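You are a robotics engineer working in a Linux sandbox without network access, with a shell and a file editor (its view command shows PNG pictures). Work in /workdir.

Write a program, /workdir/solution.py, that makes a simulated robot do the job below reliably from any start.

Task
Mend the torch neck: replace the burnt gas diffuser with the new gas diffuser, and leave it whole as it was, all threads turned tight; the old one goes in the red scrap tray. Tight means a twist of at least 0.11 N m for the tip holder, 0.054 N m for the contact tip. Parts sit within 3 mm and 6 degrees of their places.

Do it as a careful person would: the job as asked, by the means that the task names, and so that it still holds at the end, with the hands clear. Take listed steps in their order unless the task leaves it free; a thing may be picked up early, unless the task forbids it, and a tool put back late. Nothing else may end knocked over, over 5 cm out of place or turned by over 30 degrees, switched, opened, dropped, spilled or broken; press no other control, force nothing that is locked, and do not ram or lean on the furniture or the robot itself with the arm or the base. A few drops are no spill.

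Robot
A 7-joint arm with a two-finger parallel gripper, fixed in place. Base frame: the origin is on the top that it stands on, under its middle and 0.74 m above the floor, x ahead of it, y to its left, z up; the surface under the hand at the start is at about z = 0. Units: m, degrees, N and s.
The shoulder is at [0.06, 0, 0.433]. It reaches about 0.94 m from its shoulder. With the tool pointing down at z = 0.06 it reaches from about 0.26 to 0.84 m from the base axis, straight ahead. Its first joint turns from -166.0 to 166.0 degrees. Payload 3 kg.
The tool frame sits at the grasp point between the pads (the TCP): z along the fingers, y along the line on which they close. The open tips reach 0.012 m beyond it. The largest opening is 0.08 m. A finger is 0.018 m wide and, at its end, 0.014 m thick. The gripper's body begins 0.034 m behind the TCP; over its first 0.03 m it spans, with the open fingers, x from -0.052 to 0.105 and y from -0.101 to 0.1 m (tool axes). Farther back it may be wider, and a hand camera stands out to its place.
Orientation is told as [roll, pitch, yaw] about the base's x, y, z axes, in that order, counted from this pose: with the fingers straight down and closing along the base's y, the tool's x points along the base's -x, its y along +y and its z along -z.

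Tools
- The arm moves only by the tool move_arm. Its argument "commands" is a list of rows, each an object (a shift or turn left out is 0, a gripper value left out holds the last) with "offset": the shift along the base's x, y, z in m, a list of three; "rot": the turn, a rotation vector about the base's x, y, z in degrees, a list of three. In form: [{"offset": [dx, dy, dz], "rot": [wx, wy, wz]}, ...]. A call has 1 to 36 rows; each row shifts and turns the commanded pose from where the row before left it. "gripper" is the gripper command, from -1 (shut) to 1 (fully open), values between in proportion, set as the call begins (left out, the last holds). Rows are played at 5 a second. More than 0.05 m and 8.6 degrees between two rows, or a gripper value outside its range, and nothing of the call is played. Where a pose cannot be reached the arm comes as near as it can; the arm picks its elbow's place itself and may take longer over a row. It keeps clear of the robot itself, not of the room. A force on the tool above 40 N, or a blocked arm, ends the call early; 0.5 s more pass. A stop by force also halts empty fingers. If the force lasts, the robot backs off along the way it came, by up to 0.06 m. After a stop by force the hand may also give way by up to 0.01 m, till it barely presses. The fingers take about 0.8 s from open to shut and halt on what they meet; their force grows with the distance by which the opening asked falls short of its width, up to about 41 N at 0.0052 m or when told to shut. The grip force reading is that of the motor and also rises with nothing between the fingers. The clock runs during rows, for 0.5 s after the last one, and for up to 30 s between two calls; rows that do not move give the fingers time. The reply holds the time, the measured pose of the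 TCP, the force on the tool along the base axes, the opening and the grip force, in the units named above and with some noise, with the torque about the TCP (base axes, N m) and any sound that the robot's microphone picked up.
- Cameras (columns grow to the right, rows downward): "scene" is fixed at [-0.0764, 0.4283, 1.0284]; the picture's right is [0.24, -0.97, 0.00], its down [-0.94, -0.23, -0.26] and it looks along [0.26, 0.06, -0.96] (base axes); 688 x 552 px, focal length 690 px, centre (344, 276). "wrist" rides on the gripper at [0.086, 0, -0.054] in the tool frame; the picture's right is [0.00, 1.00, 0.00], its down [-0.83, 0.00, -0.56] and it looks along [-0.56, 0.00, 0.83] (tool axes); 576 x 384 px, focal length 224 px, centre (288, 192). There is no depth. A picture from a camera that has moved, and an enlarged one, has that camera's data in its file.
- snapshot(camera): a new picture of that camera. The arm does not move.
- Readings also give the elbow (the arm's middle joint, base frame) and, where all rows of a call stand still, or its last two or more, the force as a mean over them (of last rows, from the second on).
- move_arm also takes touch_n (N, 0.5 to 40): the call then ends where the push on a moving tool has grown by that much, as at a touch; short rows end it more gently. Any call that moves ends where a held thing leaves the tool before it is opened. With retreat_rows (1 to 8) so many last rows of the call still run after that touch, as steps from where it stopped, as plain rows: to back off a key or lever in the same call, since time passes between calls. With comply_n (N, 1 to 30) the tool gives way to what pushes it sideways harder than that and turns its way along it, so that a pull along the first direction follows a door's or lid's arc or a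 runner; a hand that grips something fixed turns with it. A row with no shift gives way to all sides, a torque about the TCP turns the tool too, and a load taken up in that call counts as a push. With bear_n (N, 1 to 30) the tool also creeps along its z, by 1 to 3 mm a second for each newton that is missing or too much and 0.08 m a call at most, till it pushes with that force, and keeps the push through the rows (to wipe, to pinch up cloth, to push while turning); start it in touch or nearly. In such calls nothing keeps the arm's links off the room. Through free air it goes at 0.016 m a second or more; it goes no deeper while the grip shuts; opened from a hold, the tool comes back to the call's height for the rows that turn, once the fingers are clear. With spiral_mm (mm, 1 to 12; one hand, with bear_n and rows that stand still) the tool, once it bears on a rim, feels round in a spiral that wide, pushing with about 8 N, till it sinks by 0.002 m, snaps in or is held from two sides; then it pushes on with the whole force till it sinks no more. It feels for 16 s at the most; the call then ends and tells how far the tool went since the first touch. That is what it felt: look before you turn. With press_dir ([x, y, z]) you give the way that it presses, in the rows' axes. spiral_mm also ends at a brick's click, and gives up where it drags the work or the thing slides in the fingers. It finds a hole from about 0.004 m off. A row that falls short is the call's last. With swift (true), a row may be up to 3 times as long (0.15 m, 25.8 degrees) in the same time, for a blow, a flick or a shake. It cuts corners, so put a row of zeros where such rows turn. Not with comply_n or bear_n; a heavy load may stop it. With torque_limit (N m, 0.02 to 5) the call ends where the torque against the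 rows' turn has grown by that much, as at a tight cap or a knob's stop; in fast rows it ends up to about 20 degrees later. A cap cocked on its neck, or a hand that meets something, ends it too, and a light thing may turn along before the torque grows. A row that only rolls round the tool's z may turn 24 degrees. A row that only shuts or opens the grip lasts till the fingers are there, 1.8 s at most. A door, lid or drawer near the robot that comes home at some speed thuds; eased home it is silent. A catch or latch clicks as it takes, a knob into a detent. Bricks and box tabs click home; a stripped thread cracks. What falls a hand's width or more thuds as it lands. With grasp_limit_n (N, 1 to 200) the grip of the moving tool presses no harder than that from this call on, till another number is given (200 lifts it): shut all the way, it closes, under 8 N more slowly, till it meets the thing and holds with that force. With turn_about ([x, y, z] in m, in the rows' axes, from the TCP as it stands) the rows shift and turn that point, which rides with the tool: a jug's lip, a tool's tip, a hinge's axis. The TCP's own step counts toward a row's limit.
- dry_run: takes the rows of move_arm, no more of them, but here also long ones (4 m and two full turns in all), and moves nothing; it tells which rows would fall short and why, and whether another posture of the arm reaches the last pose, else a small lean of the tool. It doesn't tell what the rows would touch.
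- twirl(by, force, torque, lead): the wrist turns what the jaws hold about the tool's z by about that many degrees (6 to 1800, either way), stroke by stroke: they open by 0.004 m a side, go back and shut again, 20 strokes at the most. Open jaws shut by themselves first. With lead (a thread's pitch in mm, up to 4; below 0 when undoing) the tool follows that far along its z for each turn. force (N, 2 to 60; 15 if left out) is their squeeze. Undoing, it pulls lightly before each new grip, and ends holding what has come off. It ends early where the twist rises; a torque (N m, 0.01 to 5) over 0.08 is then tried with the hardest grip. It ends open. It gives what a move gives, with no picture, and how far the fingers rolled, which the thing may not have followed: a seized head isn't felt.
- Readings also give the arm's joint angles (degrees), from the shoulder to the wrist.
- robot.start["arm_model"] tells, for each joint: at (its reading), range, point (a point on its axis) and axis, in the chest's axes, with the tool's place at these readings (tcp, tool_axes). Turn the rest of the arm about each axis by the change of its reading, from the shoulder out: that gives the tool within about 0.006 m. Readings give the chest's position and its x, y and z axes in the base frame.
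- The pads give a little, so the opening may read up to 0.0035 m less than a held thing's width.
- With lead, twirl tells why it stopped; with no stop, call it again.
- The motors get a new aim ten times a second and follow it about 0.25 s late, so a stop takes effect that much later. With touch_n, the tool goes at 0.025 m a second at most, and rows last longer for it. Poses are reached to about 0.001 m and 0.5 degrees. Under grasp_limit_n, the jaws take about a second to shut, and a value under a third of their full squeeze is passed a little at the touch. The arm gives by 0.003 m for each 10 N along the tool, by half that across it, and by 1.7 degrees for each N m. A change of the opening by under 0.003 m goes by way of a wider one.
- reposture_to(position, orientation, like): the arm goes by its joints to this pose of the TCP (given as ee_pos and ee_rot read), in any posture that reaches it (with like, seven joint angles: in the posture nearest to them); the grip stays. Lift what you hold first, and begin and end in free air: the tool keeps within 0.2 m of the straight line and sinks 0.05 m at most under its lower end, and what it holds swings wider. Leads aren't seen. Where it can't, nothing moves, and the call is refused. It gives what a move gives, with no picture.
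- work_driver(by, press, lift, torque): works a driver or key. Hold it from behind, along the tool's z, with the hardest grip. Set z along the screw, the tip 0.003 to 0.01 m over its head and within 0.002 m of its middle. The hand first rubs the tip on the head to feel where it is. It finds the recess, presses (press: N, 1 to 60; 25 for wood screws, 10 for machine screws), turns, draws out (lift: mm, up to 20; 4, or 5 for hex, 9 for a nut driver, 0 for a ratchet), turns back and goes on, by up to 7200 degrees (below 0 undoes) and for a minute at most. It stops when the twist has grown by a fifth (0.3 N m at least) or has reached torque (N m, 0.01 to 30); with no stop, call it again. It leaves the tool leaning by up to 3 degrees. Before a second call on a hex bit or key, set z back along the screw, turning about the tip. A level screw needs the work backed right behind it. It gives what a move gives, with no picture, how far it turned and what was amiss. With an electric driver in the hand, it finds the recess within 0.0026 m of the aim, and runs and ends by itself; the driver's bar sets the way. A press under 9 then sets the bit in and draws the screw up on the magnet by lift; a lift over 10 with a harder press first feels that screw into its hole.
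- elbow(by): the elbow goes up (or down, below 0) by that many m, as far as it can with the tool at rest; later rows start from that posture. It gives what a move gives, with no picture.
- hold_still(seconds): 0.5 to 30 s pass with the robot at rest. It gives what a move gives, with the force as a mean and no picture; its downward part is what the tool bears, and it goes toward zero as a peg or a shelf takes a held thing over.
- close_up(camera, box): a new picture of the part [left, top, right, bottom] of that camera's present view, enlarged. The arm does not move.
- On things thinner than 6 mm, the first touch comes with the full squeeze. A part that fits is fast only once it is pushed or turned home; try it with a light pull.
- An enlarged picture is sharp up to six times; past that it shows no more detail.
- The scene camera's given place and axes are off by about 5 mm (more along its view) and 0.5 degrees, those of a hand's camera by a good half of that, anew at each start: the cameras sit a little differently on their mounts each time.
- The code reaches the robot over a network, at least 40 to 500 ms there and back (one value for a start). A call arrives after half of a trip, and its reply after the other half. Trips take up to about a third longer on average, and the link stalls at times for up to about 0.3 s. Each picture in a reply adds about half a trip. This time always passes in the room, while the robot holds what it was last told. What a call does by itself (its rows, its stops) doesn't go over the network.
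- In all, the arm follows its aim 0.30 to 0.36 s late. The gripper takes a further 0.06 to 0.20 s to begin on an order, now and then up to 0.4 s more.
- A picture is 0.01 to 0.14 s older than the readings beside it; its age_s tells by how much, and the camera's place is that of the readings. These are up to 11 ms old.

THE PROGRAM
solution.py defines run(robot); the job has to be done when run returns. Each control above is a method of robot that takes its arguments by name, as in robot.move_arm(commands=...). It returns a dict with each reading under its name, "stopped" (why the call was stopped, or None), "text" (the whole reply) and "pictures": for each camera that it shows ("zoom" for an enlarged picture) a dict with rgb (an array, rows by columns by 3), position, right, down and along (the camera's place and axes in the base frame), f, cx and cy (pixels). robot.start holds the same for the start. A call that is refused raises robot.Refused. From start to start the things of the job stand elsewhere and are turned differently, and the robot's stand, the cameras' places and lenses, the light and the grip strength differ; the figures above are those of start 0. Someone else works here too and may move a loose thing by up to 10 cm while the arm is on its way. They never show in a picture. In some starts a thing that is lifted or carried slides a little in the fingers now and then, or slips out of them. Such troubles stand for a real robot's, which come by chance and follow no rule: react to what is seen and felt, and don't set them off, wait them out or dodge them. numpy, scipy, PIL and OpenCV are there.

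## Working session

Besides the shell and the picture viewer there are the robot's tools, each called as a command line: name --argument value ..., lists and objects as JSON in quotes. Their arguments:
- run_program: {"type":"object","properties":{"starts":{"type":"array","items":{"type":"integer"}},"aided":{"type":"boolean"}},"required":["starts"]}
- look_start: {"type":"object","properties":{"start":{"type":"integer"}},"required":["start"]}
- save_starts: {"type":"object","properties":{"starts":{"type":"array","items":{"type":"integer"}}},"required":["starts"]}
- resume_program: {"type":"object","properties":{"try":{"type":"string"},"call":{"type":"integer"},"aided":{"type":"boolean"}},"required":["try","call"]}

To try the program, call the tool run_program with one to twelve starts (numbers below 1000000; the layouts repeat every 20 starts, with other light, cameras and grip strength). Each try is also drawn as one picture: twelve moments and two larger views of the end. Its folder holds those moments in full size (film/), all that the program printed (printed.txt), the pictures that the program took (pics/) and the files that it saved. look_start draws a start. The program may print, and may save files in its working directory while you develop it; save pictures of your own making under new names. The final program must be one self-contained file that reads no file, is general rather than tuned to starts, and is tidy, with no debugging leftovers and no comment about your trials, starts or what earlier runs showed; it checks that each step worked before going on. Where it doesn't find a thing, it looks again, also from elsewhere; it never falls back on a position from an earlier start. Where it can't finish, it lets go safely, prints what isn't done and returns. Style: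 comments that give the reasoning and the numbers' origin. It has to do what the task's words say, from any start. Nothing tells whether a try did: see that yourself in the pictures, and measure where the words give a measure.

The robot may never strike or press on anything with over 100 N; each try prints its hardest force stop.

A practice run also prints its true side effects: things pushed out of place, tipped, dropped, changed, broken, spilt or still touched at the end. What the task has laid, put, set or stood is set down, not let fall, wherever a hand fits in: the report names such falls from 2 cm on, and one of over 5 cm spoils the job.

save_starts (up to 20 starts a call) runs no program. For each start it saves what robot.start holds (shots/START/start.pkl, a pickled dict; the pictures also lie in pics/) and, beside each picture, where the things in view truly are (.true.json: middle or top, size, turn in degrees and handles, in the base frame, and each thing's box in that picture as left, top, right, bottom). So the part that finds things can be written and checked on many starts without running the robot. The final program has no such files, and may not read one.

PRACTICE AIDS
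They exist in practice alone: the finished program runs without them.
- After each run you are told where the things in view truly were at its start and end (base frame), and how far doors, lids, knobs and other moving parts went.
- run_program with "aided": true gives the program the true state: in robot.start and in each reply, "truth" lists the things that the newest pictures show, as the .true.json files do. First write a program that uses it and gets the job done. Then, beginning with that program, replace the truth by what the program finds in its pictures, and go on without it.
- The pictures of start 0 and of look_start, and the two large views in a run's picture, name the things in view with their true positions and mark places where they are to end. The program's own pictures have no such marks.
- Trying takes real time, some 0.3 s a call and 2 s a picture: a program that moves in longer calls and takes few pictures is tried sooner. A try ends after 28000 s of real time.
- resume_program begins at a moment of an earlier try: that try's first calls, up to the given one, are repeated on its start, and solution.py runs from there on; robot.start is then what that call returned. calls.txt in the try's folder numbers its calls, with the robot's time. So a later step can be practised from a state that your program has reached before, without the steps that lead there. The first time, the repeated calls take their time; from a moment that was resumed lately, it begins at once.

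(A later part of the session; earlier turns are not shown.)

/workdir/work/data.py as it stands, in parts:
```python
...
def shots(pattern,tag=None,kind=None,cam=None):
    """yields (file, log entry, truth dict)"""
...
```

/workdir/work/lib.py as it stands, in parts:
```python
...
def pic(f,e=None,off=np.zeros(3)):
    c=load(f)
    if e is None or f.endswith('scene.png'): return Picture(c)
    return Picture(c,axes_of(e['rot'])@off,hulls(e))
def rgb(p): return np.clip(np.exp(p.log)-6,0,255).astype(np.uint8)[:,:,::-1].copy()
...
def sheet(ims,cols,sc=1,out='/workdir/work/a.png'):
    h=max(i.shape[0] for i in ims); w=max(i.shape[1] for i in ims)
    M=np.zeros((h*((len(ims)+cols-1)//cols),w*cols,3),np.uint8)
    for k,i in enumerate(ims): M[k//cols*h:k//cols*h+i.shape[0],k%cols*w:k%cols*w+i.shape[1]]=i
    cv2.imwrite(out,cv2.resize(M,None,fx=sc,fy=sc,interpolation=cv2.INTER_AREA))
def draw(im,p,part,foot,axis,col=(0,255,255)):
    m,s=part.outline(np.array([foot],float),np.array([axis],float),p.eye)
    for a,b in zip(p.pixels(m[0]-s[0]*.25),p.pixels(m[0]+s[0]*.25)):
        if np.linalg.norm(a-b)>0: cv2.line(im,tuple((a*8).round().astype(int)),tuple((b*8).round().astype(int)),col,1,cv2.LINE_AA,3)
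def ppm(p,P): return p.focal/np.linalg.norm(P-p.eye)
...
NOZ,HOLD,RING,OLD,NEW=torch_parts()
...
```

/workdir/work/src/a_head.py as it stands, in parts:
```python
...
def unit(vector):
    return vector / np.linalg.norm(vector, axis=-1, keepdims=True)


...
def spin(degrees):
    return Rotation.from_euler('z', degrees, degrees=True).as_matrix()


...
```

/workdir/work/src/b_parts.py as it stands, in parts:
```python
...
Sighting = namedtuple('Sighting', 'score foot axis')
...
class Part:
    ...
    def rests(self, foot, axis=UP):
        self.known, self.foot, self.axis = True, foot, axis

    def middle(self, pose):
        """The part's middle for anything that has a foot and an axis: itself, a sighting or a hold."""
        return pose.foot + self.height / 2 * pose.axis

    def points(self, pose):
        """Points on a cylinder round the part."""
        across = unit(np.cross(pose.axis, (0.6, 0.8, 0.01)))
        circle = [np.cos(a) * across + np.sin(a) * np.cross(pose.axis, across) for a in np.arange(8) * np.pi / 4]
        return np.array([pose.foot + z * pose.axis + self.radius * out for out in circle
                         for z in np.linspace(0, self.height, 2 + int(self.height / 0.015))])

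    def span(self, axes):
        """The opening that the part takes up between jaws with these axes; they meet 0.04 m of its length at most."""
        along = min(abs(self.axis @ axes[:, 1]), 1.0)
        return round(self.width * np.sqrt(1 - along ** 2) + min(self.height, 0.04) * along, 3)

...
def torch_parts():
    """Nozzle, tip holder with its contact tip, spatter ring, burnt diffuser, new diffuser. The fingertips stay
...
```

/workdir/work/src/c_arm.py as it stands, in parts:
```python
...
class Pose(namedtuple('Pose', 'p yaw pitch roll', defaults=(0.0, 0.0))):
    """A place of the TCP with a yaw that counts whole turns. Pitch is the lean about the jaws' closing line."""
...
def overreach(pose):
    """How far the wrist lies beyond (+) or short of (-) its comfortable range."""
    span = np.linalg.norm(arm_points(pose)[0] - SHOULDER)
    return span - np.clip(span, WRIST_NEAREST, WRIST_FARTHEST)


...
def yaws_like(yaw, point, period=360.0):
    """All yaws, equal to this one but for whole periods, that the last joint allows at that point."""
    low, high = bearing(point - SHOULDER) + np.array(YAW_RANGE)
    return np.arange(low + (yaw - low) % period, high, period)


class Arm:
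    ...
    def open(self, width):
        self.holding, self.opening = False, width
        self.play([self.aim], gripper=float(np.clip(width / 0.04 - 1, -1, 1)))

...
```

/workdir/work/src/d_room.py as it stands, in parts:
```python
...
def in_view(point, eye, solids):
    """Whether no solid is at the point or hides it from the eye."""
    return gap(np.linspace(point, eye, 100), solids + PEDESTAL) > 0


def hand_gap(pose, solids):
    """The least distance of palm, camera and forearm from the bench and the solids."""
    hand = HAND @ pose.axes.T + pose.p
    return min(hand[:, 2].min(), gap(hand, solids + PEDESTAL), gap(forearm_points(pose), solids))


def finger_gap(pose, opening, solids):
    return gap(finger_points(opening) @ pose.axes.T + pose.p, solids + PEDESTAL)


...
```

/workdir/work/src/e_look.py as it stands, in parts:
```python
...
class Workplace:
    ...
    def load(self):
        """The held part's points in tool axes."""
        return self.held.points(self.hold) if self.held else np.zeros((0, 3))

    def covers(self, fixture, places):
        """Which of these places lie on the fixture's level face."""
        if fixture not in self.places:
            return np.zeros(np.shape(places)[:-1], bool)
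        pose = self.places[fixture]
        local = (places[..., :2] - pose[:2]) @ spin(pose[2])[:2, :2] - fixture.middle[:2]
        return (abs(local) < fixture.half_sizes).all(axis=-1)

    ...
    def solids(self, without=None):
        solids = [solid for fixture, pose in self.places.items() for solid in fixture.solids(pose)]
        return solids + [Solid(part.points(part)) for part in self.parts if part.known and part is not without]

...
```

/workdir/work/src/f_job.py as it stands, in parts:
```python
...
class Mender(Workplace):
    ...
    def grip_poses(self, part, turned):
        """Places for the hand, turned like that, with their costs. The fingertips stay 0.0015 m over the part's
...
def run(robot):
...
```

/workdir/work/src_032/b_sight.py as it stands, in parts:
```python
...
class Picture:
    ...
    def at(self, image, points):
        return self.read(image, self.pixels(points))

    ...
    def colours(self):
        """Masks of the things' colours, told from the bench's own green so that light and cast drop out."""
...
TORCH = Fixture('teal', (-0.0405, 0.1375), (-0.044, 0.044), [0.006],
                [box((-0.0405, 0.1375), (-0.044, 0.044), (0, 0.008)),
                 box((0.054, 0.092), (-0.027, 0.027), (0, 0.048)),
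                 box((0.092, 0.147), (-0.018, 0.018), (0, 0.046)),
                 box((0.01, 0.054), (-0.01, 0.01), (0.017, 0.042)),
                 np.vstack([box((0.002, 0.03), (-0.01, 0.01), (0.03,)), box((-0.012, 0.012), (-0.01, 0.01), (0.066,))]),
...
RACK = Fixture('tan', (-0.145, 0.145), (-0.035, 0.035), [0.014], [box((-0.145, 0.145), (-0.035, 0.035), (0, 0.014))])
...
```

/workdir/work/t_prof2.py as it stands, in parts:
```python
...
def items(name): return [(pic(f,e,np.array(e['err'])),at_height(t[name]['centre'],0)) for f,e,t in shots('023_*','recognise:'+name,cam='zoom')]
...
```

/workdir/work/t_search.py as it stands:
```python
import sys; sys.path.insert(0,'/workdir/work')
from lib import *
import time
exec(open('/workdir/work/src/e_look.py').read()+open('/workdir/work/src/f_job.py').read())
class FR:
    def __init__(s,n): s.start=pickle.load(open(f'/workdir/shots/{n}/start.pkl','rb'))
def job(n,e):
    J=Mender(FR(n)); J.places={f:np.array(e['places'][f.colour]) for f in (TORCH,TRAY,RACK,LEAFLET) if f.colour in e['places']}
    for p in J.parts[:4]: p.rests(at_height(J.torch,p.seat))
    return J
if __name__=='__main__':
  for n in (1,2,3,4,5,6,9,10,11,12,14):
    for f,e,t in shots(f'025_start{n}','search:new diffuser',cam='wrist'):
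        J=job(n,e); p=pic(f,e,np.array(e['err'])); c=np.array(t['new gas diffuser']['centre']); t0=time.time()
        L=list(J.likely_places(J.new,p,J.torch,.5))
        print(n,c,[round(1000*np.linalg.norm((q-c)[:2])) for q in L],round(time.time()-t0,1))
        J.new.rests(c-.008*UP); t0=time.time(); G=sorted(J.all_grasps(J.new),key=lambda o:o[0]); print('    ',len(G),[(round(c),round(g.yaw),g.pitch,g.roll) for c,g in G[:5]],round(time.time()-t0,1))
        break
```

```bash
cd /workdir/work; cat > t_why.py <<'EOF'
import sys; sys.path.insert(0,'/workdir/work')
from t_search import *
def restore(run,which,k=-1,tag=None):
    n=int(run.split('start')[1])%20; e=[e for f,e,t in shots(run,tag)][k]; J=job(n,e)
    for p in J.parts:
        p.known=False
        if p.name in e['parts']: p.rests(*map(np.array,e['parts'][p.name]))
    return J,getattr(J,which)
def why(J,part):
    T=J.places[TORCH]; print('local',(part.middle(part)-J.torch)@spin(T[2]),[p.name for p in J.parts if p.known])
    S=J.solids(part); why=Counter(); best=[]
    for yaw,pitch in product(yaws_like(0,part.foot,10),range(-30,51,10)):
        for c,pose in J.grip_poses(part,Pose(None,yaw,pitch,0)):
            w=part.span(pose.axes); f=min(finger_gap(pose,w+p,S) for p in (0,.012)); h=hand_gap(pose,S)
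            best.append((round(min(f-.0005,h-.003)*1000,1),round(f*1000,1),round(h*1000,1),round(yaw-T[2]),pitch,round(overreach(pose),3),int(np.argmin([hand_gap(pose,[s]) for s in S])),int(np.argmin([finger_gap(pose,w+.012,[s]) for s in S]))))
    for b in sorted(best,reverse=True)[:12]: print(b)
if __name__=='__main__':
    J,p=restore('033_start0','new'); p.rests(np.array([.2058,.5335,.008])); why(J,p)
    J,p=restore('033_start3','burnt',tag='search:burnt diffuser'); p.rests(np.array([.221,.557,.008])); why(J,p)
EOF
OMP_NUM_THREADS=1 python t_why.py; tail -n 1 cue0.log cue1.log
```

```text
local [-0.0163 -0.0149  0.0159] ['nozzle', 'tip holder', 'spatter ring', 'burnt diffuser', 'new diffuser']
(np.float64(-2.1), np.float64(1.5), np.float64(0.9), 170, 30, np.float64(0.0), 7, 0)
(np.float64(-2.1), np.float64(-1.5), np.float64(0.9), -100, 30, np.float64(0.0), 7, 3)
(np.float64(-2.1), np.float64(-1.6), np.float64(0.9), -80, 30, np.float64(0.0), 7, 3)
(np.float64(-2.2), np.float64(2.2), np.float64(0.8), -120, 50, np.float64(0.0), 7, 4)
(np.float64(-2.3), np.float64(-1.3), np.float64(0.7), 150, 50, np.float64(0.0), 7, 3)
(np.float64(-2.4), np.float64(-1.9), np.float64(1.0), 140, 50, np.float64(0.0), 7, 4)
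(np.float64(-2.5), np.float64(0.5), np.float64(0.5), 150, 40, np.float64(0.0), 4, 4)
(np.float64(-2.7), np.float64(-1.4), np.float64(0.3), 160, 40, np.float64(0.0), 5, 4)
(np.float64(-2.8), np.float64(5.2), np.float64(0.2), 170, 30, np.float64(0.0), 5, 4)
(np.float64(-2.8), np.float64(-2.3), np.float64(0.9), -90, 30, np.float64(0.0), 7, 3)
(np.float64(-2.9), np.float64(0.3), np.float64(0.1), 160, 50, np.float64(0.0), 7, 4)
(np.float64(-3.1), np.float64(0.7), np.float64(-0.1), -110, 50, np.float64(0.0), 7, 4)
local [ 0.1071 -0.0324  0.0159] ['nozzle', 'tip holder', 'spatter ring', 'burnt diffuser', 'new diffuser']
(np.float64(0.2), np.float64(0.7), np.float64(13.5), 100, 0, np.float64(0.0), 1, 1)
(np.float64(0.2), np.float64(0.7), np.float64(9.4), -80, 0, np.float64(0.0), 7, 1)
(np.float64(-0.2), np.float64(0.3), np.float64(8.0), 100, 0, np.float64(0.0), 1, 2)
(np.float64(-0.2), np.float64(0.3), np.float64(8.0), -80, 0, np.float64(0.0), 1, 2)
(np.float64(-0.4), np.float64(0.1), np.float64(15.1), 100, -10, np.float64(0.0), 1, 1)
(np.float64(-0.4), np.float64(0.1), np.float64(15.1), -80, 10, np.float64(0.0), 1, 1)
(np.float64(-0.4), np.float64(0.1), np.float64(10.7), 100, -10, np.float64(0.0), 1, 1)
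(np.float64(-0.4), np.float64(0.1), np.float64(10.7), -80, 10, np.float64(0.0), 1, 1)
(np.float64(-1.5), np.float64(-1.0), np.float64(13.5), 110, 0, np.float64(0.0), 1, 2)
(np.float64(-1.5), np.float64(-1.0), np.float64(13.5), -70, 0, np.float64(0.0), 1, 2)
(np.float64(-1.5), np.float64(-1.0), np.float64(11.8), 100, 0, np.float64(0.0), 5, 1)
(np.float64(-1.5), np.float64(-1.0), np.float64(8.9), -80, 0, np.float64(0.0), 7, 1)
==> cue0.log <==
030_start6 545

==> cue1.log <==
033_start17 586
```

```bash
cd /workdir/work; sleep 200; tail -n 1 cue0.log cue1.log; pgrep -f t_cue | wc -l; cat > t_cue2.py <<'EOF'
import sys; sys.path.insert(0,'/workdir/work')
from t_search import *
D=pickle.load(open('cue0.pkl','rb'))+pickle.load(open('cue1.pkl','rb')); P={p.name:p for p in torch_parts()}
wf=None; R=[]
for d in D:
    if d['wf']!=wf: wf=d['wf']; w=pic(wf,d['e'],np.array(d['e']['err']))
    part=P[d['part']]; s=Sighting(*d['seen']); J=job(int(d['run'].split('start')[1]),d['e'])
    for p in J.parts:
        p.known=False
        if p.name in d['e']['parts'] and p.name!=part.name: p.rests(*map(np.array,d['e']['parts'][p.name]))
    pts=part.points(s); inner=np.vstack([k*pts+(1-k)*(s.foot+np.outer((pts-s.foot)@s.axis*.8+.1*part.height,s.axis)) for k in (.3,.65)])
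    f={c:float(w.at(m,inner).mean()) for c,m in w.colours.items()}; f['vis']=float(w.at(w.visible,inner).mean()); f['specks']=float(w.at(w.specks,inner).mean())
    ok=d['err'] is not None and d['err']<.008 and (d['truth']['tilt']>45 and d['truth']['tilt']<135)==d['lying']
    R.append(dict(d,f=f,file=d['f'],ok=ok,near=d['err'] is not None and d['err']<.04,view=in_view(part.middle(s),w.eye,J.solids()),rack=bool(J.covers(RACK,part.middle(s))),e=None))
pickle.dump(R,open('cue.pkl','wb'))
for name in P:
  for ly in (False,True):
    for lab,sel in (('true',lambda r:r['ok']),('false',lambda r:not r['near'] and r['view'] and r['seen'][0]>.42)):
        X=[r for r in R if r['part']==name and r['lying']==ly and sel(r)]
        if not X: continue
        bg=np.array([1-(r['f']['vis']-sum(r['f'][c] for c in ('bench','teal','tan','red','white'))) for r in X]); bg2=bg-[r['f']['white'] for r in X]
        q=lambda v:np.percentile(v,[0,10,50,90,100]).round(2)
        print(f'{name:15}',ly,f'{lab:5}',len(X),'score',q([r['seen'][0] for r in X]),'bg',q(bg),'nowhite',q(bg2))
EOF
OMP_NUM_THREADS=1 python t_cue2.py
```

```text
==> cue0.log <==
033_start6 758

==> cue1.log <==
033_start7 753
0
nozzle          False true  62 score [0.59 0.64 0.77 0.8  0.82] bg [0.32 0.4  0.64 0.84 0.86] nowhite [0.27 0.34 0.58 0.84 0.86]
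nozzle          True true  30 score [0.39 0.47 0.6  0.67 0.7 ] bg [0.05 0.25 0.51 0.69 0.89] nowhite [0.   0.   0.   0.06 0.21]
nozzle          True false 24 score [0.42 0.43 0.46 0.52 0.63] bg [0.   0.41 1.   1.   1.03] nowhite [0.   0.14 0.98 1.   1.  ]
tip holder      False true  90 score [0.53 0.59 0.72 0.75 0.85] bg [0.84 0.92 0.97 0.99 1.01] nowhite [0.84 0.92 0.97 0.99 1.  ]
tip holder      False false 3 score [0.42 0.42 0.43 0.43 0.43] bg [0.27 0.41 0.98 1.26 1.34] nowhite [0.11 0.14 0.27 0.44 0.49]
tip holder      True true  19 score [0.46 0.48 0.63 0.69 0.72] bg [0.68 0.85 0.92 0.99 0.99] nowhite [0.68 0.85 0.92 0.99 0.99]
tip holder      True false 147 score [0.42 0.43 0.45 0.48 0.52] bg [0.38 1.   1.59 1.78 1.91] nowhite [0.01 0.25 1.   1.   1.  ]
spatter ring    False true  107 score [0.6  0.63 0.66 0.8  0.84] bg [0.   0.04 0.15 0.2  0.24] nowhite [0.   0.   0.   0.01 0.03]
spatter ring    True false 25 score [0.43 0.44 0.51 0.65 0.71] bg [0.   0.74 1.   1.99 2.  ] nowhite [0.   0.   0.64 1.   1.  ]
burnt diffuser  False true  43 score [0.49 0.55 0.71 0.77 0.78] bg [0.   0.   0.28 0.6  0.7 ] nowhite [0.   0.   0.28 0.6  0.7 ]
burnt diffuser  True false 30 score [0.42 0.49 0.55 0.65 0.73] bg [0.58 0.62 0.77 1.67 1.67] nowhite [0.   0.   0.08 1.   1.  ]
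new diffuser    False true  115 score [0.57 0.67 0.76 0.8  0.87] bg [0.19 0.29 0.43 1.23 1.66] nowhite [0.   0.   0.04 0.94 1.  ]
new diffuser    True false 124 score [0.42 0.46 0.56 0.63 0.68] bg [0.33 0.72 1.23 1.58 1.66] nowhite [0.   0.18 0.7  1.   1.  ]
```

```bash
cd /workdir/work; cat > t_cue3.py <<'EOF'
import pickle,numpy as np
R=pickle.load(open('cue.pkl','rb'))
for name in ('nozzle','tip holder','spatter ring','burnt diffuser','new diffuser'):
  for ly in (False,True):
    for lab,sel in (('true',lambda r:r['ok']),('false',lambda r:not r['near'] and r['view'] and r['seen'][0]>.42 and not r['rack']),('rackf',lambda r:not r['near'] and r['view'] and r['seen'][0]>.42 and r['rack'])):
        X=[r for r in R if r['part']==name and r['lying']==ly and sel(r)]
        if not X: continue
        q=lambda v:np.percentile(v,[10,50,90]).round(1)
        print(f'{name:15}','L' if ly else 'S',f'{lab:5}',f'{len(X):3}',*[f"{c}{q([r['f'][c] for r in X])}" for c in X[0]['f']])
print()
for r in R:
    if not r['near'] and r['view'] and r['seen'][0]>.45 and not r['rack']: print(r['file'][14:],r['part'],r['lying'],round(r['seen'][0],2),{k:round(v,1) for k,v in r['f'].items() if v>.1})
EOF
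python t_cue3.py | cut -c1-220
```

```text
nozzle          S true   62 teal[0. 0. 0.] tan[0. 0. 0.] red[0. 0. 0.] white[0.  0.  0.1] bench[0.3 0.6 0.8] vis[1. 1. 1.] specks[0.1 0.2 0.3]
nozzle          L true   30 teal[0. 0. 0.] tan[0. 0. 0.] red[0. 0. 0.] white[0.2 0.5 0.7] bench[0.  0.  0.1] vis[1. 1. 1.] specks[0.7 1.  1. ]
nozzle          L false  24 teal[0. 0. 1.] tan[0. 0. 0.] red[0. 1. 1.] white[0. 0. 0.] bench[0.  0.  0.1] vis[1. 1. 1.] specks[0.4 0.8 1. ]
tip holder      S true   90 teal[0. 0. 0.] tan[0.9 0.9 0.9] red[0. 0. 0.] white[0. 0. 0.] bench[0.  0.  0.1] vis[1. 1. 1.] specks[0.9 0.9 1. ]
tip holder      S false   1 teal[0. 0. 0.] tan[0.2 0.2 0.2] red[0. 0. 0.] white[0. 0. 0.] bench[0.1 0.1 0.1] vis[1. 1. 1.] specks[1. 1. 1.]
tip holder      S rackf   2 teal[0. 0. 0.] tan[0.1 0.3 0.4] red[0. 0. 0.] white[0.9 0.9 0.9] bench[0. 0. 0.] vis[1. 1. 1.] specks[1. 1. 1.]
tip holder      L true   19 teal[0. 0. 0.] tan[0.7 0.9 0.9] red[0. 0. 0.] white[0. 0. 0.] bench[0.  0.  0.1] vis[0.9 1.  1. ] specks[0.8 1.  1. ]
tip holder      L false   9 teal[0. 0. 0.] tan[0.  0.  0.2] red[0. 0. 0.] white[0.  0.9 1. ] bench[0.  0.  0.2] vis[1. 1. 1.] specks[0.9 1.  1. ]
tip holder      L rackf 138 teal[0. 0. 0.] tan[0.3 1.  1. ] red[0. 0. 0.] white[0.4 0.8 0.8] bench[0. 0. 0.] vis[1. 1. 1.] specks[1. 1. 1.]
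spatter ring    S true  107 teal[0. 0. 0.] tan[0. 0. 0.] red[0. 0. 0.] white[0.  0.1 0.2] bench[0. 0. 0.] vis[1. 1. 1.] specks[1. 1. 1.]
spatter ring    L false   5 teal[0. 0. 0.] tan[0.  0.5 0.8] red[0.  0.  0.6] white[0. 0. 0.] bench[0.  0.  0.1] vis[1. 1. 1.] specks[0.6 0.8 1. ]
spatter ring    L rackf  20 teal[0. 0. 0.] tan[0.  0.4 1. ] red[0. 0. 0.] white[0.7 1.  1. ] bench[0. 0. 0.] vis[1. 1. 1.] specks[1. 1. 1.]
burnt diffuser  S true   43 teal[0. 0. 0.] tan[0. 0. 0.] red[0.  0.3 0.6] white[0. 0. 0.] bench[0. 0. 0.] vis[1. 1. 1.] specks[1. 1. 1.]
burnt diffuser  L false   3 teal[0. 0. 0.] tan[0. 0. 0.] red[1. 1. 1.] white[0. 0. 0.] bench[0. 0. 0.] vis[1. 1. 1.] specks[0.7 0.8 0.8]
burnt diffuser  L rackf  27 teal[0. 0. 0.] tan[0.  0.1 1. ] red[0. 0. 0.] white[0.6 0.7 0.7] bench[0. 0. 0.] vis[1. 1. 1.] specks[1. 1. 1.]
new diffuser    S true  115 teal[0. 0. 0.] tan[0.  0.  0.9] red[0. 0. 0.] white[0.2 0.4 0.6] bench[0.  0.  0.1] vis[1. 1. 1.] specks[1. 1. 1.]
new diffuser    L false   7 teal[0.2 0.6 0.7] tan[0. 0. 0.] red[0. 0. 0.] white[0.  0.  0.3] bench[0.  0.  0.1] vis[1. 1. 1.] specks[0.9 1.  1. ]
new diffuser    L rackf 117 teal[0. 0. 0.] tan[0.2 0.7 1. ] red[0. 0. 0.] white[0.2 0.6 0.7] bench[0. 0. 0.] vis[1. 1. 1.] specks[1. 1. 1.]

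028_start16/pics/200_zoom.png spatter ring True 0.45 {'tan': 0.5, 'vis': 1.0, 'specks': 0.5}
028_start8/pics/205_zoom.png burnt diffuser True 0.46 {'red': 1.0, 'vis': 1.0, 'specks': 0.8}
030_start0/pics/208_zoom.png nozzle True 0.46 {'teal': 1.0, 'vis': 1.0, 'specks': 0.2}
030_start14/pics/354_zoom.png nozzle True 0.46 {'white': 1.0, 'vis': 1.0, 'specks': 0.4}
030_start16/pics/067_zoom.png nozzle True 0.46 {'teal': 1.0, 'vis': 1.0, 'specks': 1.0}
030_start16/pics/071_zoom.png nozzle True 0.46 {'red': 1.0, 'vis': 1.0, 'specks': 1.0}
030_start16/pics/083_zoom.png nozzle True 0.47 {'teal': 1.0, 'vis': 1.0, 'specks': 1.0}
030_start16/pics/106_zoom.png nozzle True 0.45 {'red': 1.0, 'vis': 1.0, 'specks': 0.8}
030_start16/pics/114_zoom.png nozzle True 0.47 {'red': 1.0, 'vis': 1.0, 'specks': 0.8}
030_start16/pics/192_zoom.png tip holder True 0.45 {'tan': 0.2, 'white': 0.1, 'vis': 1.0, 'specks': 1.0}
030_start16/pics/278_zoom.png spatter ring True 0.46 {'red': 1.0, 'vis': 1.0, 'specks': 0.7}
030_start16/pics/279_zoom.png spatter ring True 0.51 {'tan': 0.9, 'vis': 1.0, 'specks': 1.0}
030_start16/pics/365_zoom.png burnt diffuser True 0.46 {'red': 1.0, 'vis': 1.0, 'specks': 0.6}
030_start4/pics/063_zoom.png nozzle True 0.47 {'red': 1.0, 'vis': 1.0, 'specks': 0.9}
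030_start4/pics/220_zoom.png nozzle True 0.63 {'vis': 1.0, 'specks': 0.4}
033_start2/pics/037_zoom.png new diffuser True 0.46 {'teal': 0.7, 'vis': 1.0, 'specks': 1.0}
033_start2/pics/439_zoom.png nozzle True 0.52 {'white': 0.8, 'bench': 0.2, 'vis': 1.0, 'specks': 0.7}
033_start4/pics/072_zoom.png nozzle True 0.52 {'red': 1.0, 'vis': 1.0, 'specks': 1.0}
033_start4/pics/091_zoom.png nozzle True 0.48 {'red': 1.0, 'vis': 1.0, 'specks': 1.0}
033_start4/pics/143_zoom.png nozzle True 0.53 {'red': 1.0, 'vis': 1.0, 'specks': 0.3}
033_start6/pics/147_zoom.png nozzle True 0.45 {'red': 1.0, 'vis': 1.0, 'specks': 0.7}
033_start6/pics/157_zoom.png nozzle True 0.53 {'red': 1.0, 'vis': 1.0, 'specks': 0.5}
033_start6/pics/158_zoom.png nozzle True 0.51 {'red': 1.0, 'vis': 1.0, 'specks': 0.5}
033_start6/pics/159_zoom.png nozzle True 0.52 {'red': 1.0, 'vis': 1.0, 'specks': 0.5}
030_start5/pics/211_zoom.png new diffuser True 0.46 {'white': 0.4, 'bench': 0.3, 'vis': 1.0, 'specks': 0.7}
030_start7/pics/144_zoom.png tip holder True 0.47 {'white': 1.0, 'vis': 1.0, 'specks': 1.0}
033_start7/pics/156_zoom.png tip holder True 0.45 {'white': 1.0, 'vis': 1.0, 'specks': 1.0}
```

```bash
cd /workdir/work; cat > t_cue4.py <<'EOF'
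import pickle,numpy as np
R=pickle.load(open('cue.pkl','rb'))
for name in ('nozzle','tip holder'):
    X=[r for r in R if r['part']==name and r['lying']]
    bg=lambda r:1-r['f']['vis']+sum(r['f'][c] for c in ('bench','teal','red','white')+(('tan',) if name=='nozzle' else ()))
    print(name,'TRUE',sorted((round(r['seen'][0],2),round(bg(r),2)) for r in X if r['ok']))
    print('NEAR',sorted((round(r['seen'][0],2),round(bg(r),2),round(r['err'],3),r['truth']['tilt']) for r in X if r['near'] and not r['ok'] and r['truth']['tilt']>20))
    for r in sorted(X,key=lambda r:-r['seen'][0]):
        if not r['near'] and r['view'] and bg(r)<.9 and not r['rack']: print('   ',r['file'][14:],round(r['seen'][0],2),{k:round(v,1) for k,v in r['f'].items() if v>.1})
    print('RACK',sorted((round(r['seen'][0],2),round(bg(r),2)) for r in X if not r['near'] and r['view'] and bg(r)<.9 and r['rack'])[-12:])
EOF
python t_cue4.py | sed 's/np.float64//g' | cut -c1-900
```

```text
nozzle TRUE [(0.39, 0.33), (0.44, 0.29), (0.46, 0.39), (0.47, 0.25), (0.47, 0.89), (0.48, 0.86), (0.52, 0.51), (0.54, 0.35), (0.54, 0.48), (0.54, 0.48), (0.55, 0.16), (0.56, 0.36), (0.58, 0.6), (0.59, 0.59), (0.6, 0.61), (0.6, 0.61), (0.61, 0.3), (0.62, 0.3), (0.62, 0.56), (0.62, 0.69), (0.63, 0.6), (0.64, 0.53), (0.64, 0.72), (0.65, 0.08), (0.65, 0.56), (0.65, 0.6), (0.66, 0.51), (0.67, 0.55), (0.68, 0.05), (0.7, 0.43)]
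NEAR [(0.36, 0.68, 0.022, 82), (0.37, 0.45, 0.01, 90), (0.41, 0.27, 0.021, 90), (0.42, 0.75, 0.009, 90), (0.43, 0.69, 0.009, 82), (0.43, 0.71, 0.009, 82), (0.45, 0.82, 0.016, 90), (0.48, 0.47, 0.008, 82), (0.49, 0.16, 0.015, 90), (0.49, 0.17, 0.015, 90), (0.51, 0.53, 0.008, 82), (0.52, 0.84, 0.019, 66), (0.55, 0.73, 0.019, 66)]
    030_start4/pics/220_zoom.png 0.63 {'vis': 1.0, 'specks': 0.4}
    030_start16/pics/113_zoom.png 0.43 {'bench': 0.1, 'vis': 1.0, 'specks': 1.0}
    030_start16/pics/111_zoom.png 0.42 {'bench': 0.1, 'vis': 1.0, 'specks': 1.0}
    033_start4/pics/098_zoom.png 0.42 {'vis': 1.0, 'specks': 1.0}
    033_start6/pics/062_zoom.png 0.42 {'teal': 0.4, 'white': 0.4, 'vis': 1.0, 'specks': 1.0}
    033_start6/pics/108_zoom.png 0.4 {'teal': 0.5, 'white': 0.3, 'vis': 1.0, 'specks': 1.0}
    033_start2/pics/414_zoom.png 0.39 {'teal': 0.1, 'bench': 0.4, 'vis': 1.0, 'specks': 0.9}
    030_start4/pics/081_zoom.png 0.39 {'teal': 0.4, 'vis': 1.0, 'specks': 1.0}
    030_start4/pics/084_zoom.png 0.39 {'vis': 1.0, 'specks': 1.0}
    030_start4/pics/082_zoom.png 0.39 {'vis': 1.0, 'specks': 1.0}
    030_start6/pics/070_zoom.png 0.39 {'vis': 1.0, 'specks': 1.0}
    033_start4/pics/116_zoom.png 0.38 {'red': 0.8, 'vis': 1.0, 'specks': 1.0}
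    033_start2/pics/398_zoom.png 0.38 {'teal': 0.1, 'bench': 0.5, 'vis': 1.0, 'specks': 0.8}
    033_start2/pics/415_zoom.png 0.38 {'teal': 0.2, 'bench': 0.4, 'vis': 1.0, 'specks': 0.8}
    033_start2/pics/397_zoom.png 0.38 {'teal': 0.9, 'vis': 1.0, 'specks': 1.0}
    030_start4/pics/066_zoom.png 0.38 {'teal': 0.5, 'vis': 1.0, 'specks': 1.0}
    033_start7/pics/437_zoom.png 0.37 {'teal': 0.7, 'vis': 1.0, 'specks': 0.7}
    030_start14/pics/328_zoom.png 0.37 {'red': 0.4, 'bench': 0.4, 'vis': 1.0, 'specks': 1.0}
    033_start6/pics/069_zoom.png 0.36 {'vis': 1.0, 'specks': 1.0}
    030_start4/pics/060_zoom.png 0.36 {'teal': 0.7, 'bench': 0.1, 'vis': 1.0, 'specks': 0.5}
    033_start7/pics/422_zoom.png 0.36 {'teal': 0.7, 'vis': 1.0, 'specks': 0.6}
    030_start4/pics/067_zoom.png 0.36 {'vis': 1.0, 'specks': 1.0}
    033_start6/pics/118_zoom.png 0.36 {'vis': 1.0, 'specks': 1.0}
    030_start14/pics/339_zoom.png 0.36 {'red': 0.4, 'bench': 0.4, 'vis': 1.0, 'specks': 1.0}
    033_start1/pics/072_zoom.png 0.35 {'teal': 0.7, 'bench': 0.1, 'vis': 1.0, 'specks': 0.5}
    033_start0/pics/062_zoom.png 0.35 {'teal': 0.7, 'bench': 0.1, 'vis': 1.0, 'specks': 0.6}
    030_start14/pics/329_zoom.png 0.35 {'bench': 0.7, 'vis': 1.0, 'specks': 0.8}
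    030_start4/pics/070_zoom.png 0.34 {'vis': 1.0, 'specks': 1.0}
    033_start17/pics/063_zoom.png 0.34 {'teal': 0.7, 'bench': 0.1, 'vis': 1.0, 'specks': 0.6}
    033_start7/pics/448_zoom.png 0.34 {'vis': 1.0, 'specks': 1.0}
    030_start16/pics/068_zoom.png 0.33 {'red': 0.5, 'vis': 1.0, 'specks': 0.9}
    030_start14/pics/333_zoom.png 0.33 {'red': 0.5, 'bench': 0.2, 'vis': 1.0, 'specks': 1.0}
    030_start16/pics/085_zoom.png 0.33 {'bench': 0.1, 'vis': 1.0, 'specks': 1.0}
    033_start6/pics/111_zoom.png 0.33 {'vis': 1.0, 'specks': 1.0}
    033_start6/pics/080_zoom.png 0.33 {'vis': 1.0, 'specks': 1.0}
RACK []
tip holder TRUE [(0.46, 0.37), (0.48, 0.29), (0.48, 0.29), (0.59, 0.01), (0.6, 0.01), (0.61, 0.0), (0.62, 0.0), (0.62, 0.06), (0.62, 0.06), (0.63, 0.0), (0.63, 0.0), (0.63, 0.06), (0.64, 0.0), (0.64, 0.0), (0.64, 0.0), (0.66, 0.06), (0.68, 0.0), (0.71, 0.0), (0.72, 0.01)]
NEAR []
    030_start16/pics/192_zoom.png 0.45 {'tan': 0.2, 'white': 0.1, 'vis': 1.0, 'specks': 1.0}
    030_start16/pics/193_zoom.png 0.45 {'tan': 0.2, 'white': 0.1, 'vis': 1.0, 'specks': 1.0}
    030_start2/pics/179_zoom.png 0.42 {'tan': 0.2, 'bench': 0.3, 'vis': 1.0, 'specks': 0.9}
    030_start16/pics/159_zoom.png 0.42 {'tan': 0.2, 'bench': 0.2, 'vis': 1.0, 'specks': 1.0}
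    030_start15/pics/295_zoom.png 0.42 {'tan': 0.2, 'vis': 1.0, 'specks': 1.0}
    030_start0/pics/320_zoom.png 0.41 {'vis': 1.0, 'specks': 1.0}
    030_start16/pics/163_zoom.png 0.4 {'tan': 0.2, 'bench': 0.2, 'vis': 1.0, 'specks': 1.0}
    033_start15/pics/295_zoom.png 0.4 {'tan': 0.2, 'bench': 0.3, 'vis': 1.0, 'specks': 1.0}
    030_start15/pics/280_zoom.png 0.4 {'tan': 0.2, 'bench': 0.4, 'vis': 1.0, 'specks': 1.0}
    033_start7/pics/170_zoom.png 0.4 {'tan': 0.2, 'vis': 0.9, 'specks': 0.9}
    030_start16/pics/184_zoom.png 0.39 {'red': 0.6, 'vis': 1.0, 'specks': 1.0}
    030_start16/pics/177_zoom.png 0.39 {'red': 0.6, 'vis': 1.0, 'specks': 1.0}
    030_start16/pics/147_zoom.png 0.39 {'tan': 0.2, 'bench': 0.2, 'vis': 1.0, 'specks': 1.0}
    030_start16/pics/164_zoom.png 0.39 {'tan': 0.2, 'bench': 0.1, 'vis': 1.0, 'specks': 1.0}
    030_start3/pics/299_zoom.png 0.38 {'tan': 0.1, 'bench': 0.5, 'vis': 1.0, 'specks': 0.9}
    030_start16/pics/142_zoom.png 0.38 {'teal': 0.9, 'vis': 1.0, 'specks': 1.0}
    033_start3/pics/289_zoom.png 0.38 {'tan': 0.1, 'bench': 0.3, 'vis': 0.9, 'specks': 0.9}
    033_start15/pics/266_zoom.png 0.38 {'tan': 0.1, 'bench': 0.4, 'vis': 1.0, 'specks': 0.9}
    030_start16/pics/160_zoom.png 0.38 {'red': 0.6, 'vis': 1.0, 'specks': 1.0}
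    033_start15/pics/288_zoom.png 0.38 {'tan': 0.1, 'bench': 0.3, 'vis': 1.0, 'specks': 1.0}
    030_start16/pics/168_zoom.png 0.38 {'red': 0.6, 'vis': 1.0, 'specks': 1.0}
    030_start2/pics/164_zoom.png 0.38 {'tan': 0.2, 'bench': 0.4, 'vis': 1.0, 'specks': 1.0}
    030_start3/pics/315_zoom.png 0.37 {'tan': 0.2, 'bench': 0.2, 'vis': 0.9, 'specks': 0.8}
    033_start7/pics/171_zoom.png 0.37 {'tan': 0.2, 'bench': 0.2, 'vis': 1.0, 'specks': 1.0}
    030_start14/pics/227_zoom.png 0.37 {'tan': 1.0, 'vis': 1.0, 'specks': 0.2}
    033_start3/pics/266_zoom.png 0.37 {'bench': 0.5, 'vis': 1.0, 'specks': 1.0}
    033_start15/pics/274_zoom.png 0.37 {'red': 0.4, 'vis': 1.0, 'specks': 1.0}
    033_start15/pics/273_zoom.png 0.37 {'tan': 0.1, 'bench': 0.4, 'vis': 1.0, 'specks': 0.9}
    033_start15/pics/294_zoom.png 0.36 {'tan': 0.2, 'vis': 1.0, 'specks': 1.0}
    033_start15/pics/303_zoom.png 0.36 {'tan': 0.2, 'vis': 1.0, 'specks': 1.0}
    030_start16/pics/175_zoom.png 0.36 {'red': 0.6, 'vis': 1.0, 'specks': 1.0}
    033_start15/pics/282_zoom.png 0.36 {'tan': 0.1, 'bench': 0.2, 'vis': 1.0, 'specks': 1.0}
    030_start15/pics/300_zoom.png 0.36 {'tan': 0.2, 'vis': 1.0, 'specks': 1.0}
    028_start8/pics/281_zoom.png 0.36 {'teal': 0.3, 'bench': 0.4, 'vis': 0.9, 'specks': 0.9}
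    033_start15/pics/275_zoom.png 0.36 {'tan': 0.2, 'bench': 0.2, 'vis': 1.0, 'specks': 1.0}
    030_start16/pics/151_zoom.png 0.36 {'tan': 0.2, 'bench': 0.3, 'vis': 1.0, 'specks': 1.0}
    033_start15/pics/272_zoom.png 0.35 {'tan': 0.1, 'bench': 0.2, 'vis': 1.0, 'specks': 1.0}
    030_start16/pics/189_zoom.png 0.35 {'teal': 0.8, 'vis': 1.0, 'specks': 1.0}
    033_start15/pics/271_zoom.png 0.35 {'tan': 0.2, 'vis': 1.0, 'specks': 1.0}
    033_start15/pics/293_zoom.png 0.35 {'tan': 0.2, 'vis': 1.0, 'specks': 1.0}
    033_start3/pics/259_zoom.png 0.35 {'tan': 0.1, 'bench': 0.5, 'vis': 1.0, 'specks': 1.0}
    033_start15/pics/281_zoom.png 0.35 {'tan': 0.1, 'bench': 0.1, 'vis': 1.0, 'specks': 1.0}
    033_start15/pics/298_zoom.png 0.35 {'tan': 0.2, 'bench': 0.1, 'vis': 1.0, 'specks': 1.0}
    033_start15/pics/287_zoom.png 0.35 {'teal': 0.7, 'vis': 1.0, 'specks': 0.7}
    033_start15/pics/292_zoom.png 0.35 {'tan': 0.2, 'vis': 1.0, 'specks': 1.0}
    033_start7/pics/147_zoom.png 0.35 {'bench': 0.7, 'vis': 1.0, 'specks': 0.9}
    033_start7/pics/203_zoom.png 0.34 {'teal': 0.7, 'vis': 1.0, 'specks': 0.3}
    033_start15/pics/270_zoom.png 0.34 {'tan': 0.1, 'bench': 0.1, 'vis': 1.0, 'specks': 1.0}
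    033_start15/pics/265_zoom.png 0.34 {'teal': 0.7, 'vis': 1.0, 'specks': 1.0}
    033_start7/pics/144_zoom.png 0.34 {'red': 0.1, 'white': 0.1, 'bench': 0.1, 'vis': 1.0, 'specks': 0.9}
    033_start7/pics/149_zoom.png 0.34 {'bench': 0.7, 'vis': 1.0, 'specks': 0.9}
    033_start15/pics/304_zoom.png 0.34 {'red': 0.4, 'vis': 1.0, 'specks': 1.0}
    033_start15/pics/302_zoom.png 0.33 {'tan': 0.2, 'vis': 1.0, 'specks': 1.0}
    030_start16/pics/190_zoom.png 0.33 {'teal': 0.4, 'tan': 0.2, 'vis': 1.0, 'specks': 1.0}
    033_start3/pics/268_zoom.png 0.33 {'bench': 0.5, 'vis': 1.0, 'specks': 0.7}
    033_start7/pics/168_zoom.png 0.33 {'red': 0.2, 'bench': 0.2, 'vis': 1.0, 'specks': 0.7}
RACK [(0.48, 0.79), (0.48, 0.8), (0.48, 0.8), (0.49, 0.75), (0.49, 0.77), (0.49, 0.77), (0.49, 0.78), (0.49, 0.79), (0.5, 0.75), (0.5, 0.76), (0.52, 0.76), (0.52, 0.79)]
```

```bash
cd /workdir/work; cat > t_cue5.py <<'EOF'
import sys; sys.path.insert(0,'/workdir/work')
from t_search import *
R=pickle.load(open('cue.pkl','rb'))
bg=lambda r:1-r['f']['vis']+sum(r['f'][c] for c in ('bench','teal','red','white','tan'))
X=[r for r in R if r['part']=='nozzle' and r['lying'] and r['near'] and r['truth']['tilt']>20 and (bg(r)>.7 or r['seen'][0]<.45)]
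X+=[r for r in R if r['file'].endswith(('030_start4/pics/220_zoom.png','033_start2/pics/439_zoom.png','030_start16/pics/113_zoom.png')) and r['lying']]
ims=[]
for r in X:
    p=pic(r['file']); im=rgb(p); draw(im,p,NOZ,*r['seen'][1:]); cv2.putText(im,f"{r['seen'][0]:.2f} "+' '.join(f'{k[:2]}{v:.1f}' for k,v in r['f'].items() if v>.1),(5,25),0,.7,(0,255,255),2); ims.append(cv2.resize(im,(380,380)))
sheet(ims,5,.85)
EOF
python t_cue5.py
```

```text
(no output)
```

View /workdir/work/a.png

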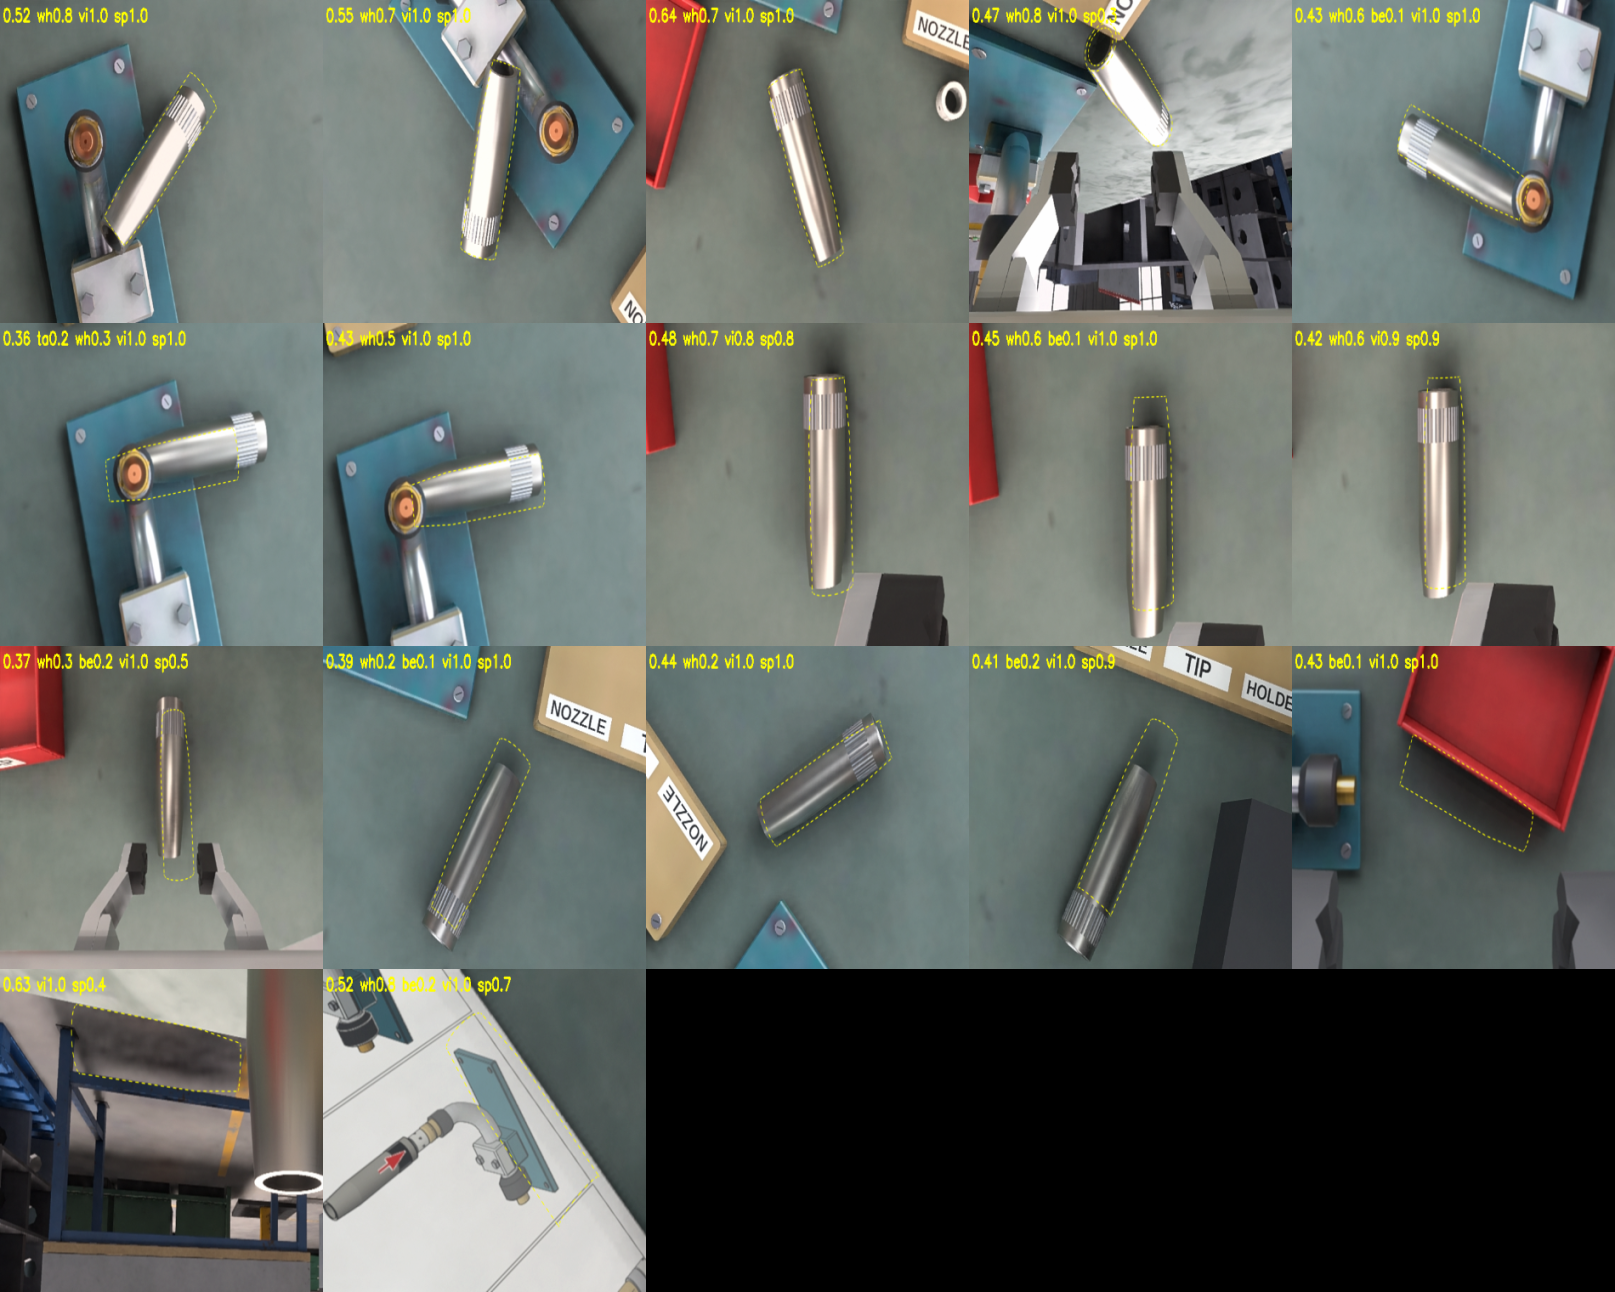

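```bash
cd /workdir/work; cat > t_knurl.py <<'EOF'
import sys; sys.path.insert(0,'/workdir/work')
from t_search import *
R=pickle.load(open('cue.pkl','rb'))
X=[r for r in R if r['part']=='nozzle' and r['lying'] and r['near'] and r['truth']['tilt']>20]
print(len(X)); ims=[]
def rough(p,k):
    g=p.log.mean(axis=2); s=max(k*.0002,.5)
    d=abs(cv2.GaussianBlur(g,(0,0),s)-cv2.GaussianBlur(g,(0,0),2*s))
    return cv2.GaussianBlur(d,(0,0),4*s)
for r in X[::3][:15]:
    p=pic(r['file']); s=Sighting(*r['seen']); k=ppm(p,NOZ.middle(s)); g=rough(p,k)
    z=np.arange(-.006,.104,.002); up=unit(np.cross(np.cross(s.axis,p.eye-s.foot),s.axis))
    prof=p.at(g,s.foot+np.outer(z,s.axis)+.0133*up)
    print(f'{s.score:.2f} k={k/1000:.1f}',' '.join(f'{min(99,int(v*1000)):2d}' for v in prof))
    ims.append(cv2.resize(cv2.cvtColor(np.clip(g*6000,0,255).astype(np.uint8),cv2.COLOR_GRAY2BGR),(380,380)))
sheet(ims,5,.8)
EOF
python t_knurl.py
```

```text
43
0.52 k=2.3  1  2  1  2  1  4 46 11  1 14 55 60 51 59 62 51 41  4  0  0  0  0  0  0  0  0  1  0  0  0  0  1  1  1  2  2  3  3  3  4  5  5  4  6  5  5  4  4  3  4  5 34 54 11 19
0.62 k=2.4  2  3  4 31 46  9  7 14 57 67 69 69 70 69 70 63 16  7  7  8 10 10  8  8  9 10  9  8  6  6  8  8  7  6  7  8  8  7  7  7  7  7  7  8  8  8  7  7  9 11 12 30 20  2  2
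0.60 k=2.0  3  2  5 13  8  8 16 58 72 73 73 73 74 73 59 14  7  6  8  9 10 11 12 14 15 16 16 17 17 19 20 21 21 20 19 19 20 19 16 12  8  6  6  7  8  8  8  8  7  8  3  2  2  2  2
0.55 k=2.3 13  5  4  4 22 64 10  8  9  6  5  5  5  4  3  3  3  3  3  3  3  4  4  4  4  4  4  5  6  6  6  5  4  4  3  3  3  5  5  8 58 96 99 95 97 99 99 99 70 11  9 24 99 67 99
0.56 k=1.9  2  2  2  3 11 14 11 13 10 10 11 13 12 12 12 12 12  9  8  9  8  8  9 10 12 13 14 15 16 16 18 19 20 21 21 21 22 22 22 21 20 18 17 15 12 11  9  6  6  6  6  6 11  5  2
0.43 k=2.3  2  1  2 25 22  2  2 15 32 32 33 33 33 34 33 11  2  1  2  2  2  1  2  2  2  2  2  2  2  2  2  2  3  3  3  3  3  3  3  4  4  4  4  5  6  6  8 16 44 41 42 28 31 32 13
0.48 k=2.4  2  2  8 17  2  2 10 42 43 46 46 45 47 49 40  5  1  1  2  2  1  2  2  1  1  2  2  2  1  2  2  2  2  2  2  2  2  2  2  2  1  2  3  3  3  6  6  6  6 23  9  2  2  7  7
0.54 k=2.4  6 15 32 18 10 11 36 71 69 67 65 59 59 57 38 13 13 12 11 12 12 12 11 11 11 10  9  9  9  8  7  7  7  6  6  5  4  4  4  3  3  3  3  3  4  4  4  5  5 15 21  3  2  1  1
0.45 k=2.3 10  9  8  7  7  6  6  6  5  5  6  6  6  7  7  7  7  8  8  8  8  9  9  9 10 10 10 11 11 11 11 11 17 45 51 49 48 47 46 46 43 11  6  7 28 46 11  5  5  3  3  2  2  2  2
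0.37 k=1.9  2  1  2  1  1  2  2  2  2 21 30 19 14 12 11 11 11 13 13 12 13 15 15 15 13 11 11 11 11 11  9  7  8  8  8  8  8  8  9  9  9  8  9 11 21 21 20 20 22 26 29 26 14 10  9
0.44 k=2.3  4 19 31  6  5  5  5  5  5  5  6  6  5  6  6  7  6  6  7  7  6  6  8  8  7  7  9  8  7  8  8  7  8 10  9  7  8 15 50 59 60 59 58 56 59 59 24  8  9 38 78 18  2  3  3
0.68 k=2.3  3  3  3  3 22 80 24  6  6 27 77 76 77 75 73 72 74 71 20  5  6  6  6  6  6  7  6  7  8  7  7  8  7  8  8  9  8  8  8  7  9 13 11 10  9 14 15 15 12  7  7  7  8 15 82
0.49 k=2.3  2  2  2  2  2  3  3  3  3  4  4  5  6  7  6  9 11 10  9 11 13 10 10 10  9  9  8  8  6  6  6  6  7  7  7  8  6  7  8  8  7  8  6  6  7  5  5  7  6  5  4  3  3  3  2
0.65 k=1.9  2  2  2 28 41 21 23 63 98 99 99 98 96 96 96 59 25 24 23 24 23 23 23 23 22 22 22 24 25 24 24 25 23 22 22 21 19 17 16 16 16 15 15 15 14 15 16 16 18 29 38  7  3  2  2
0.67 k=1.9  2  2  4 46 38 20 24 87 99 99 99 99 99 99 99 60 23 22 23 24 24 24 24 24 24 23 24 24 23 23 23 22 22 21 21 21 20 17 14 13 12 13 13 14 14 15 17 17 19 31 30  4  2  2  3
```

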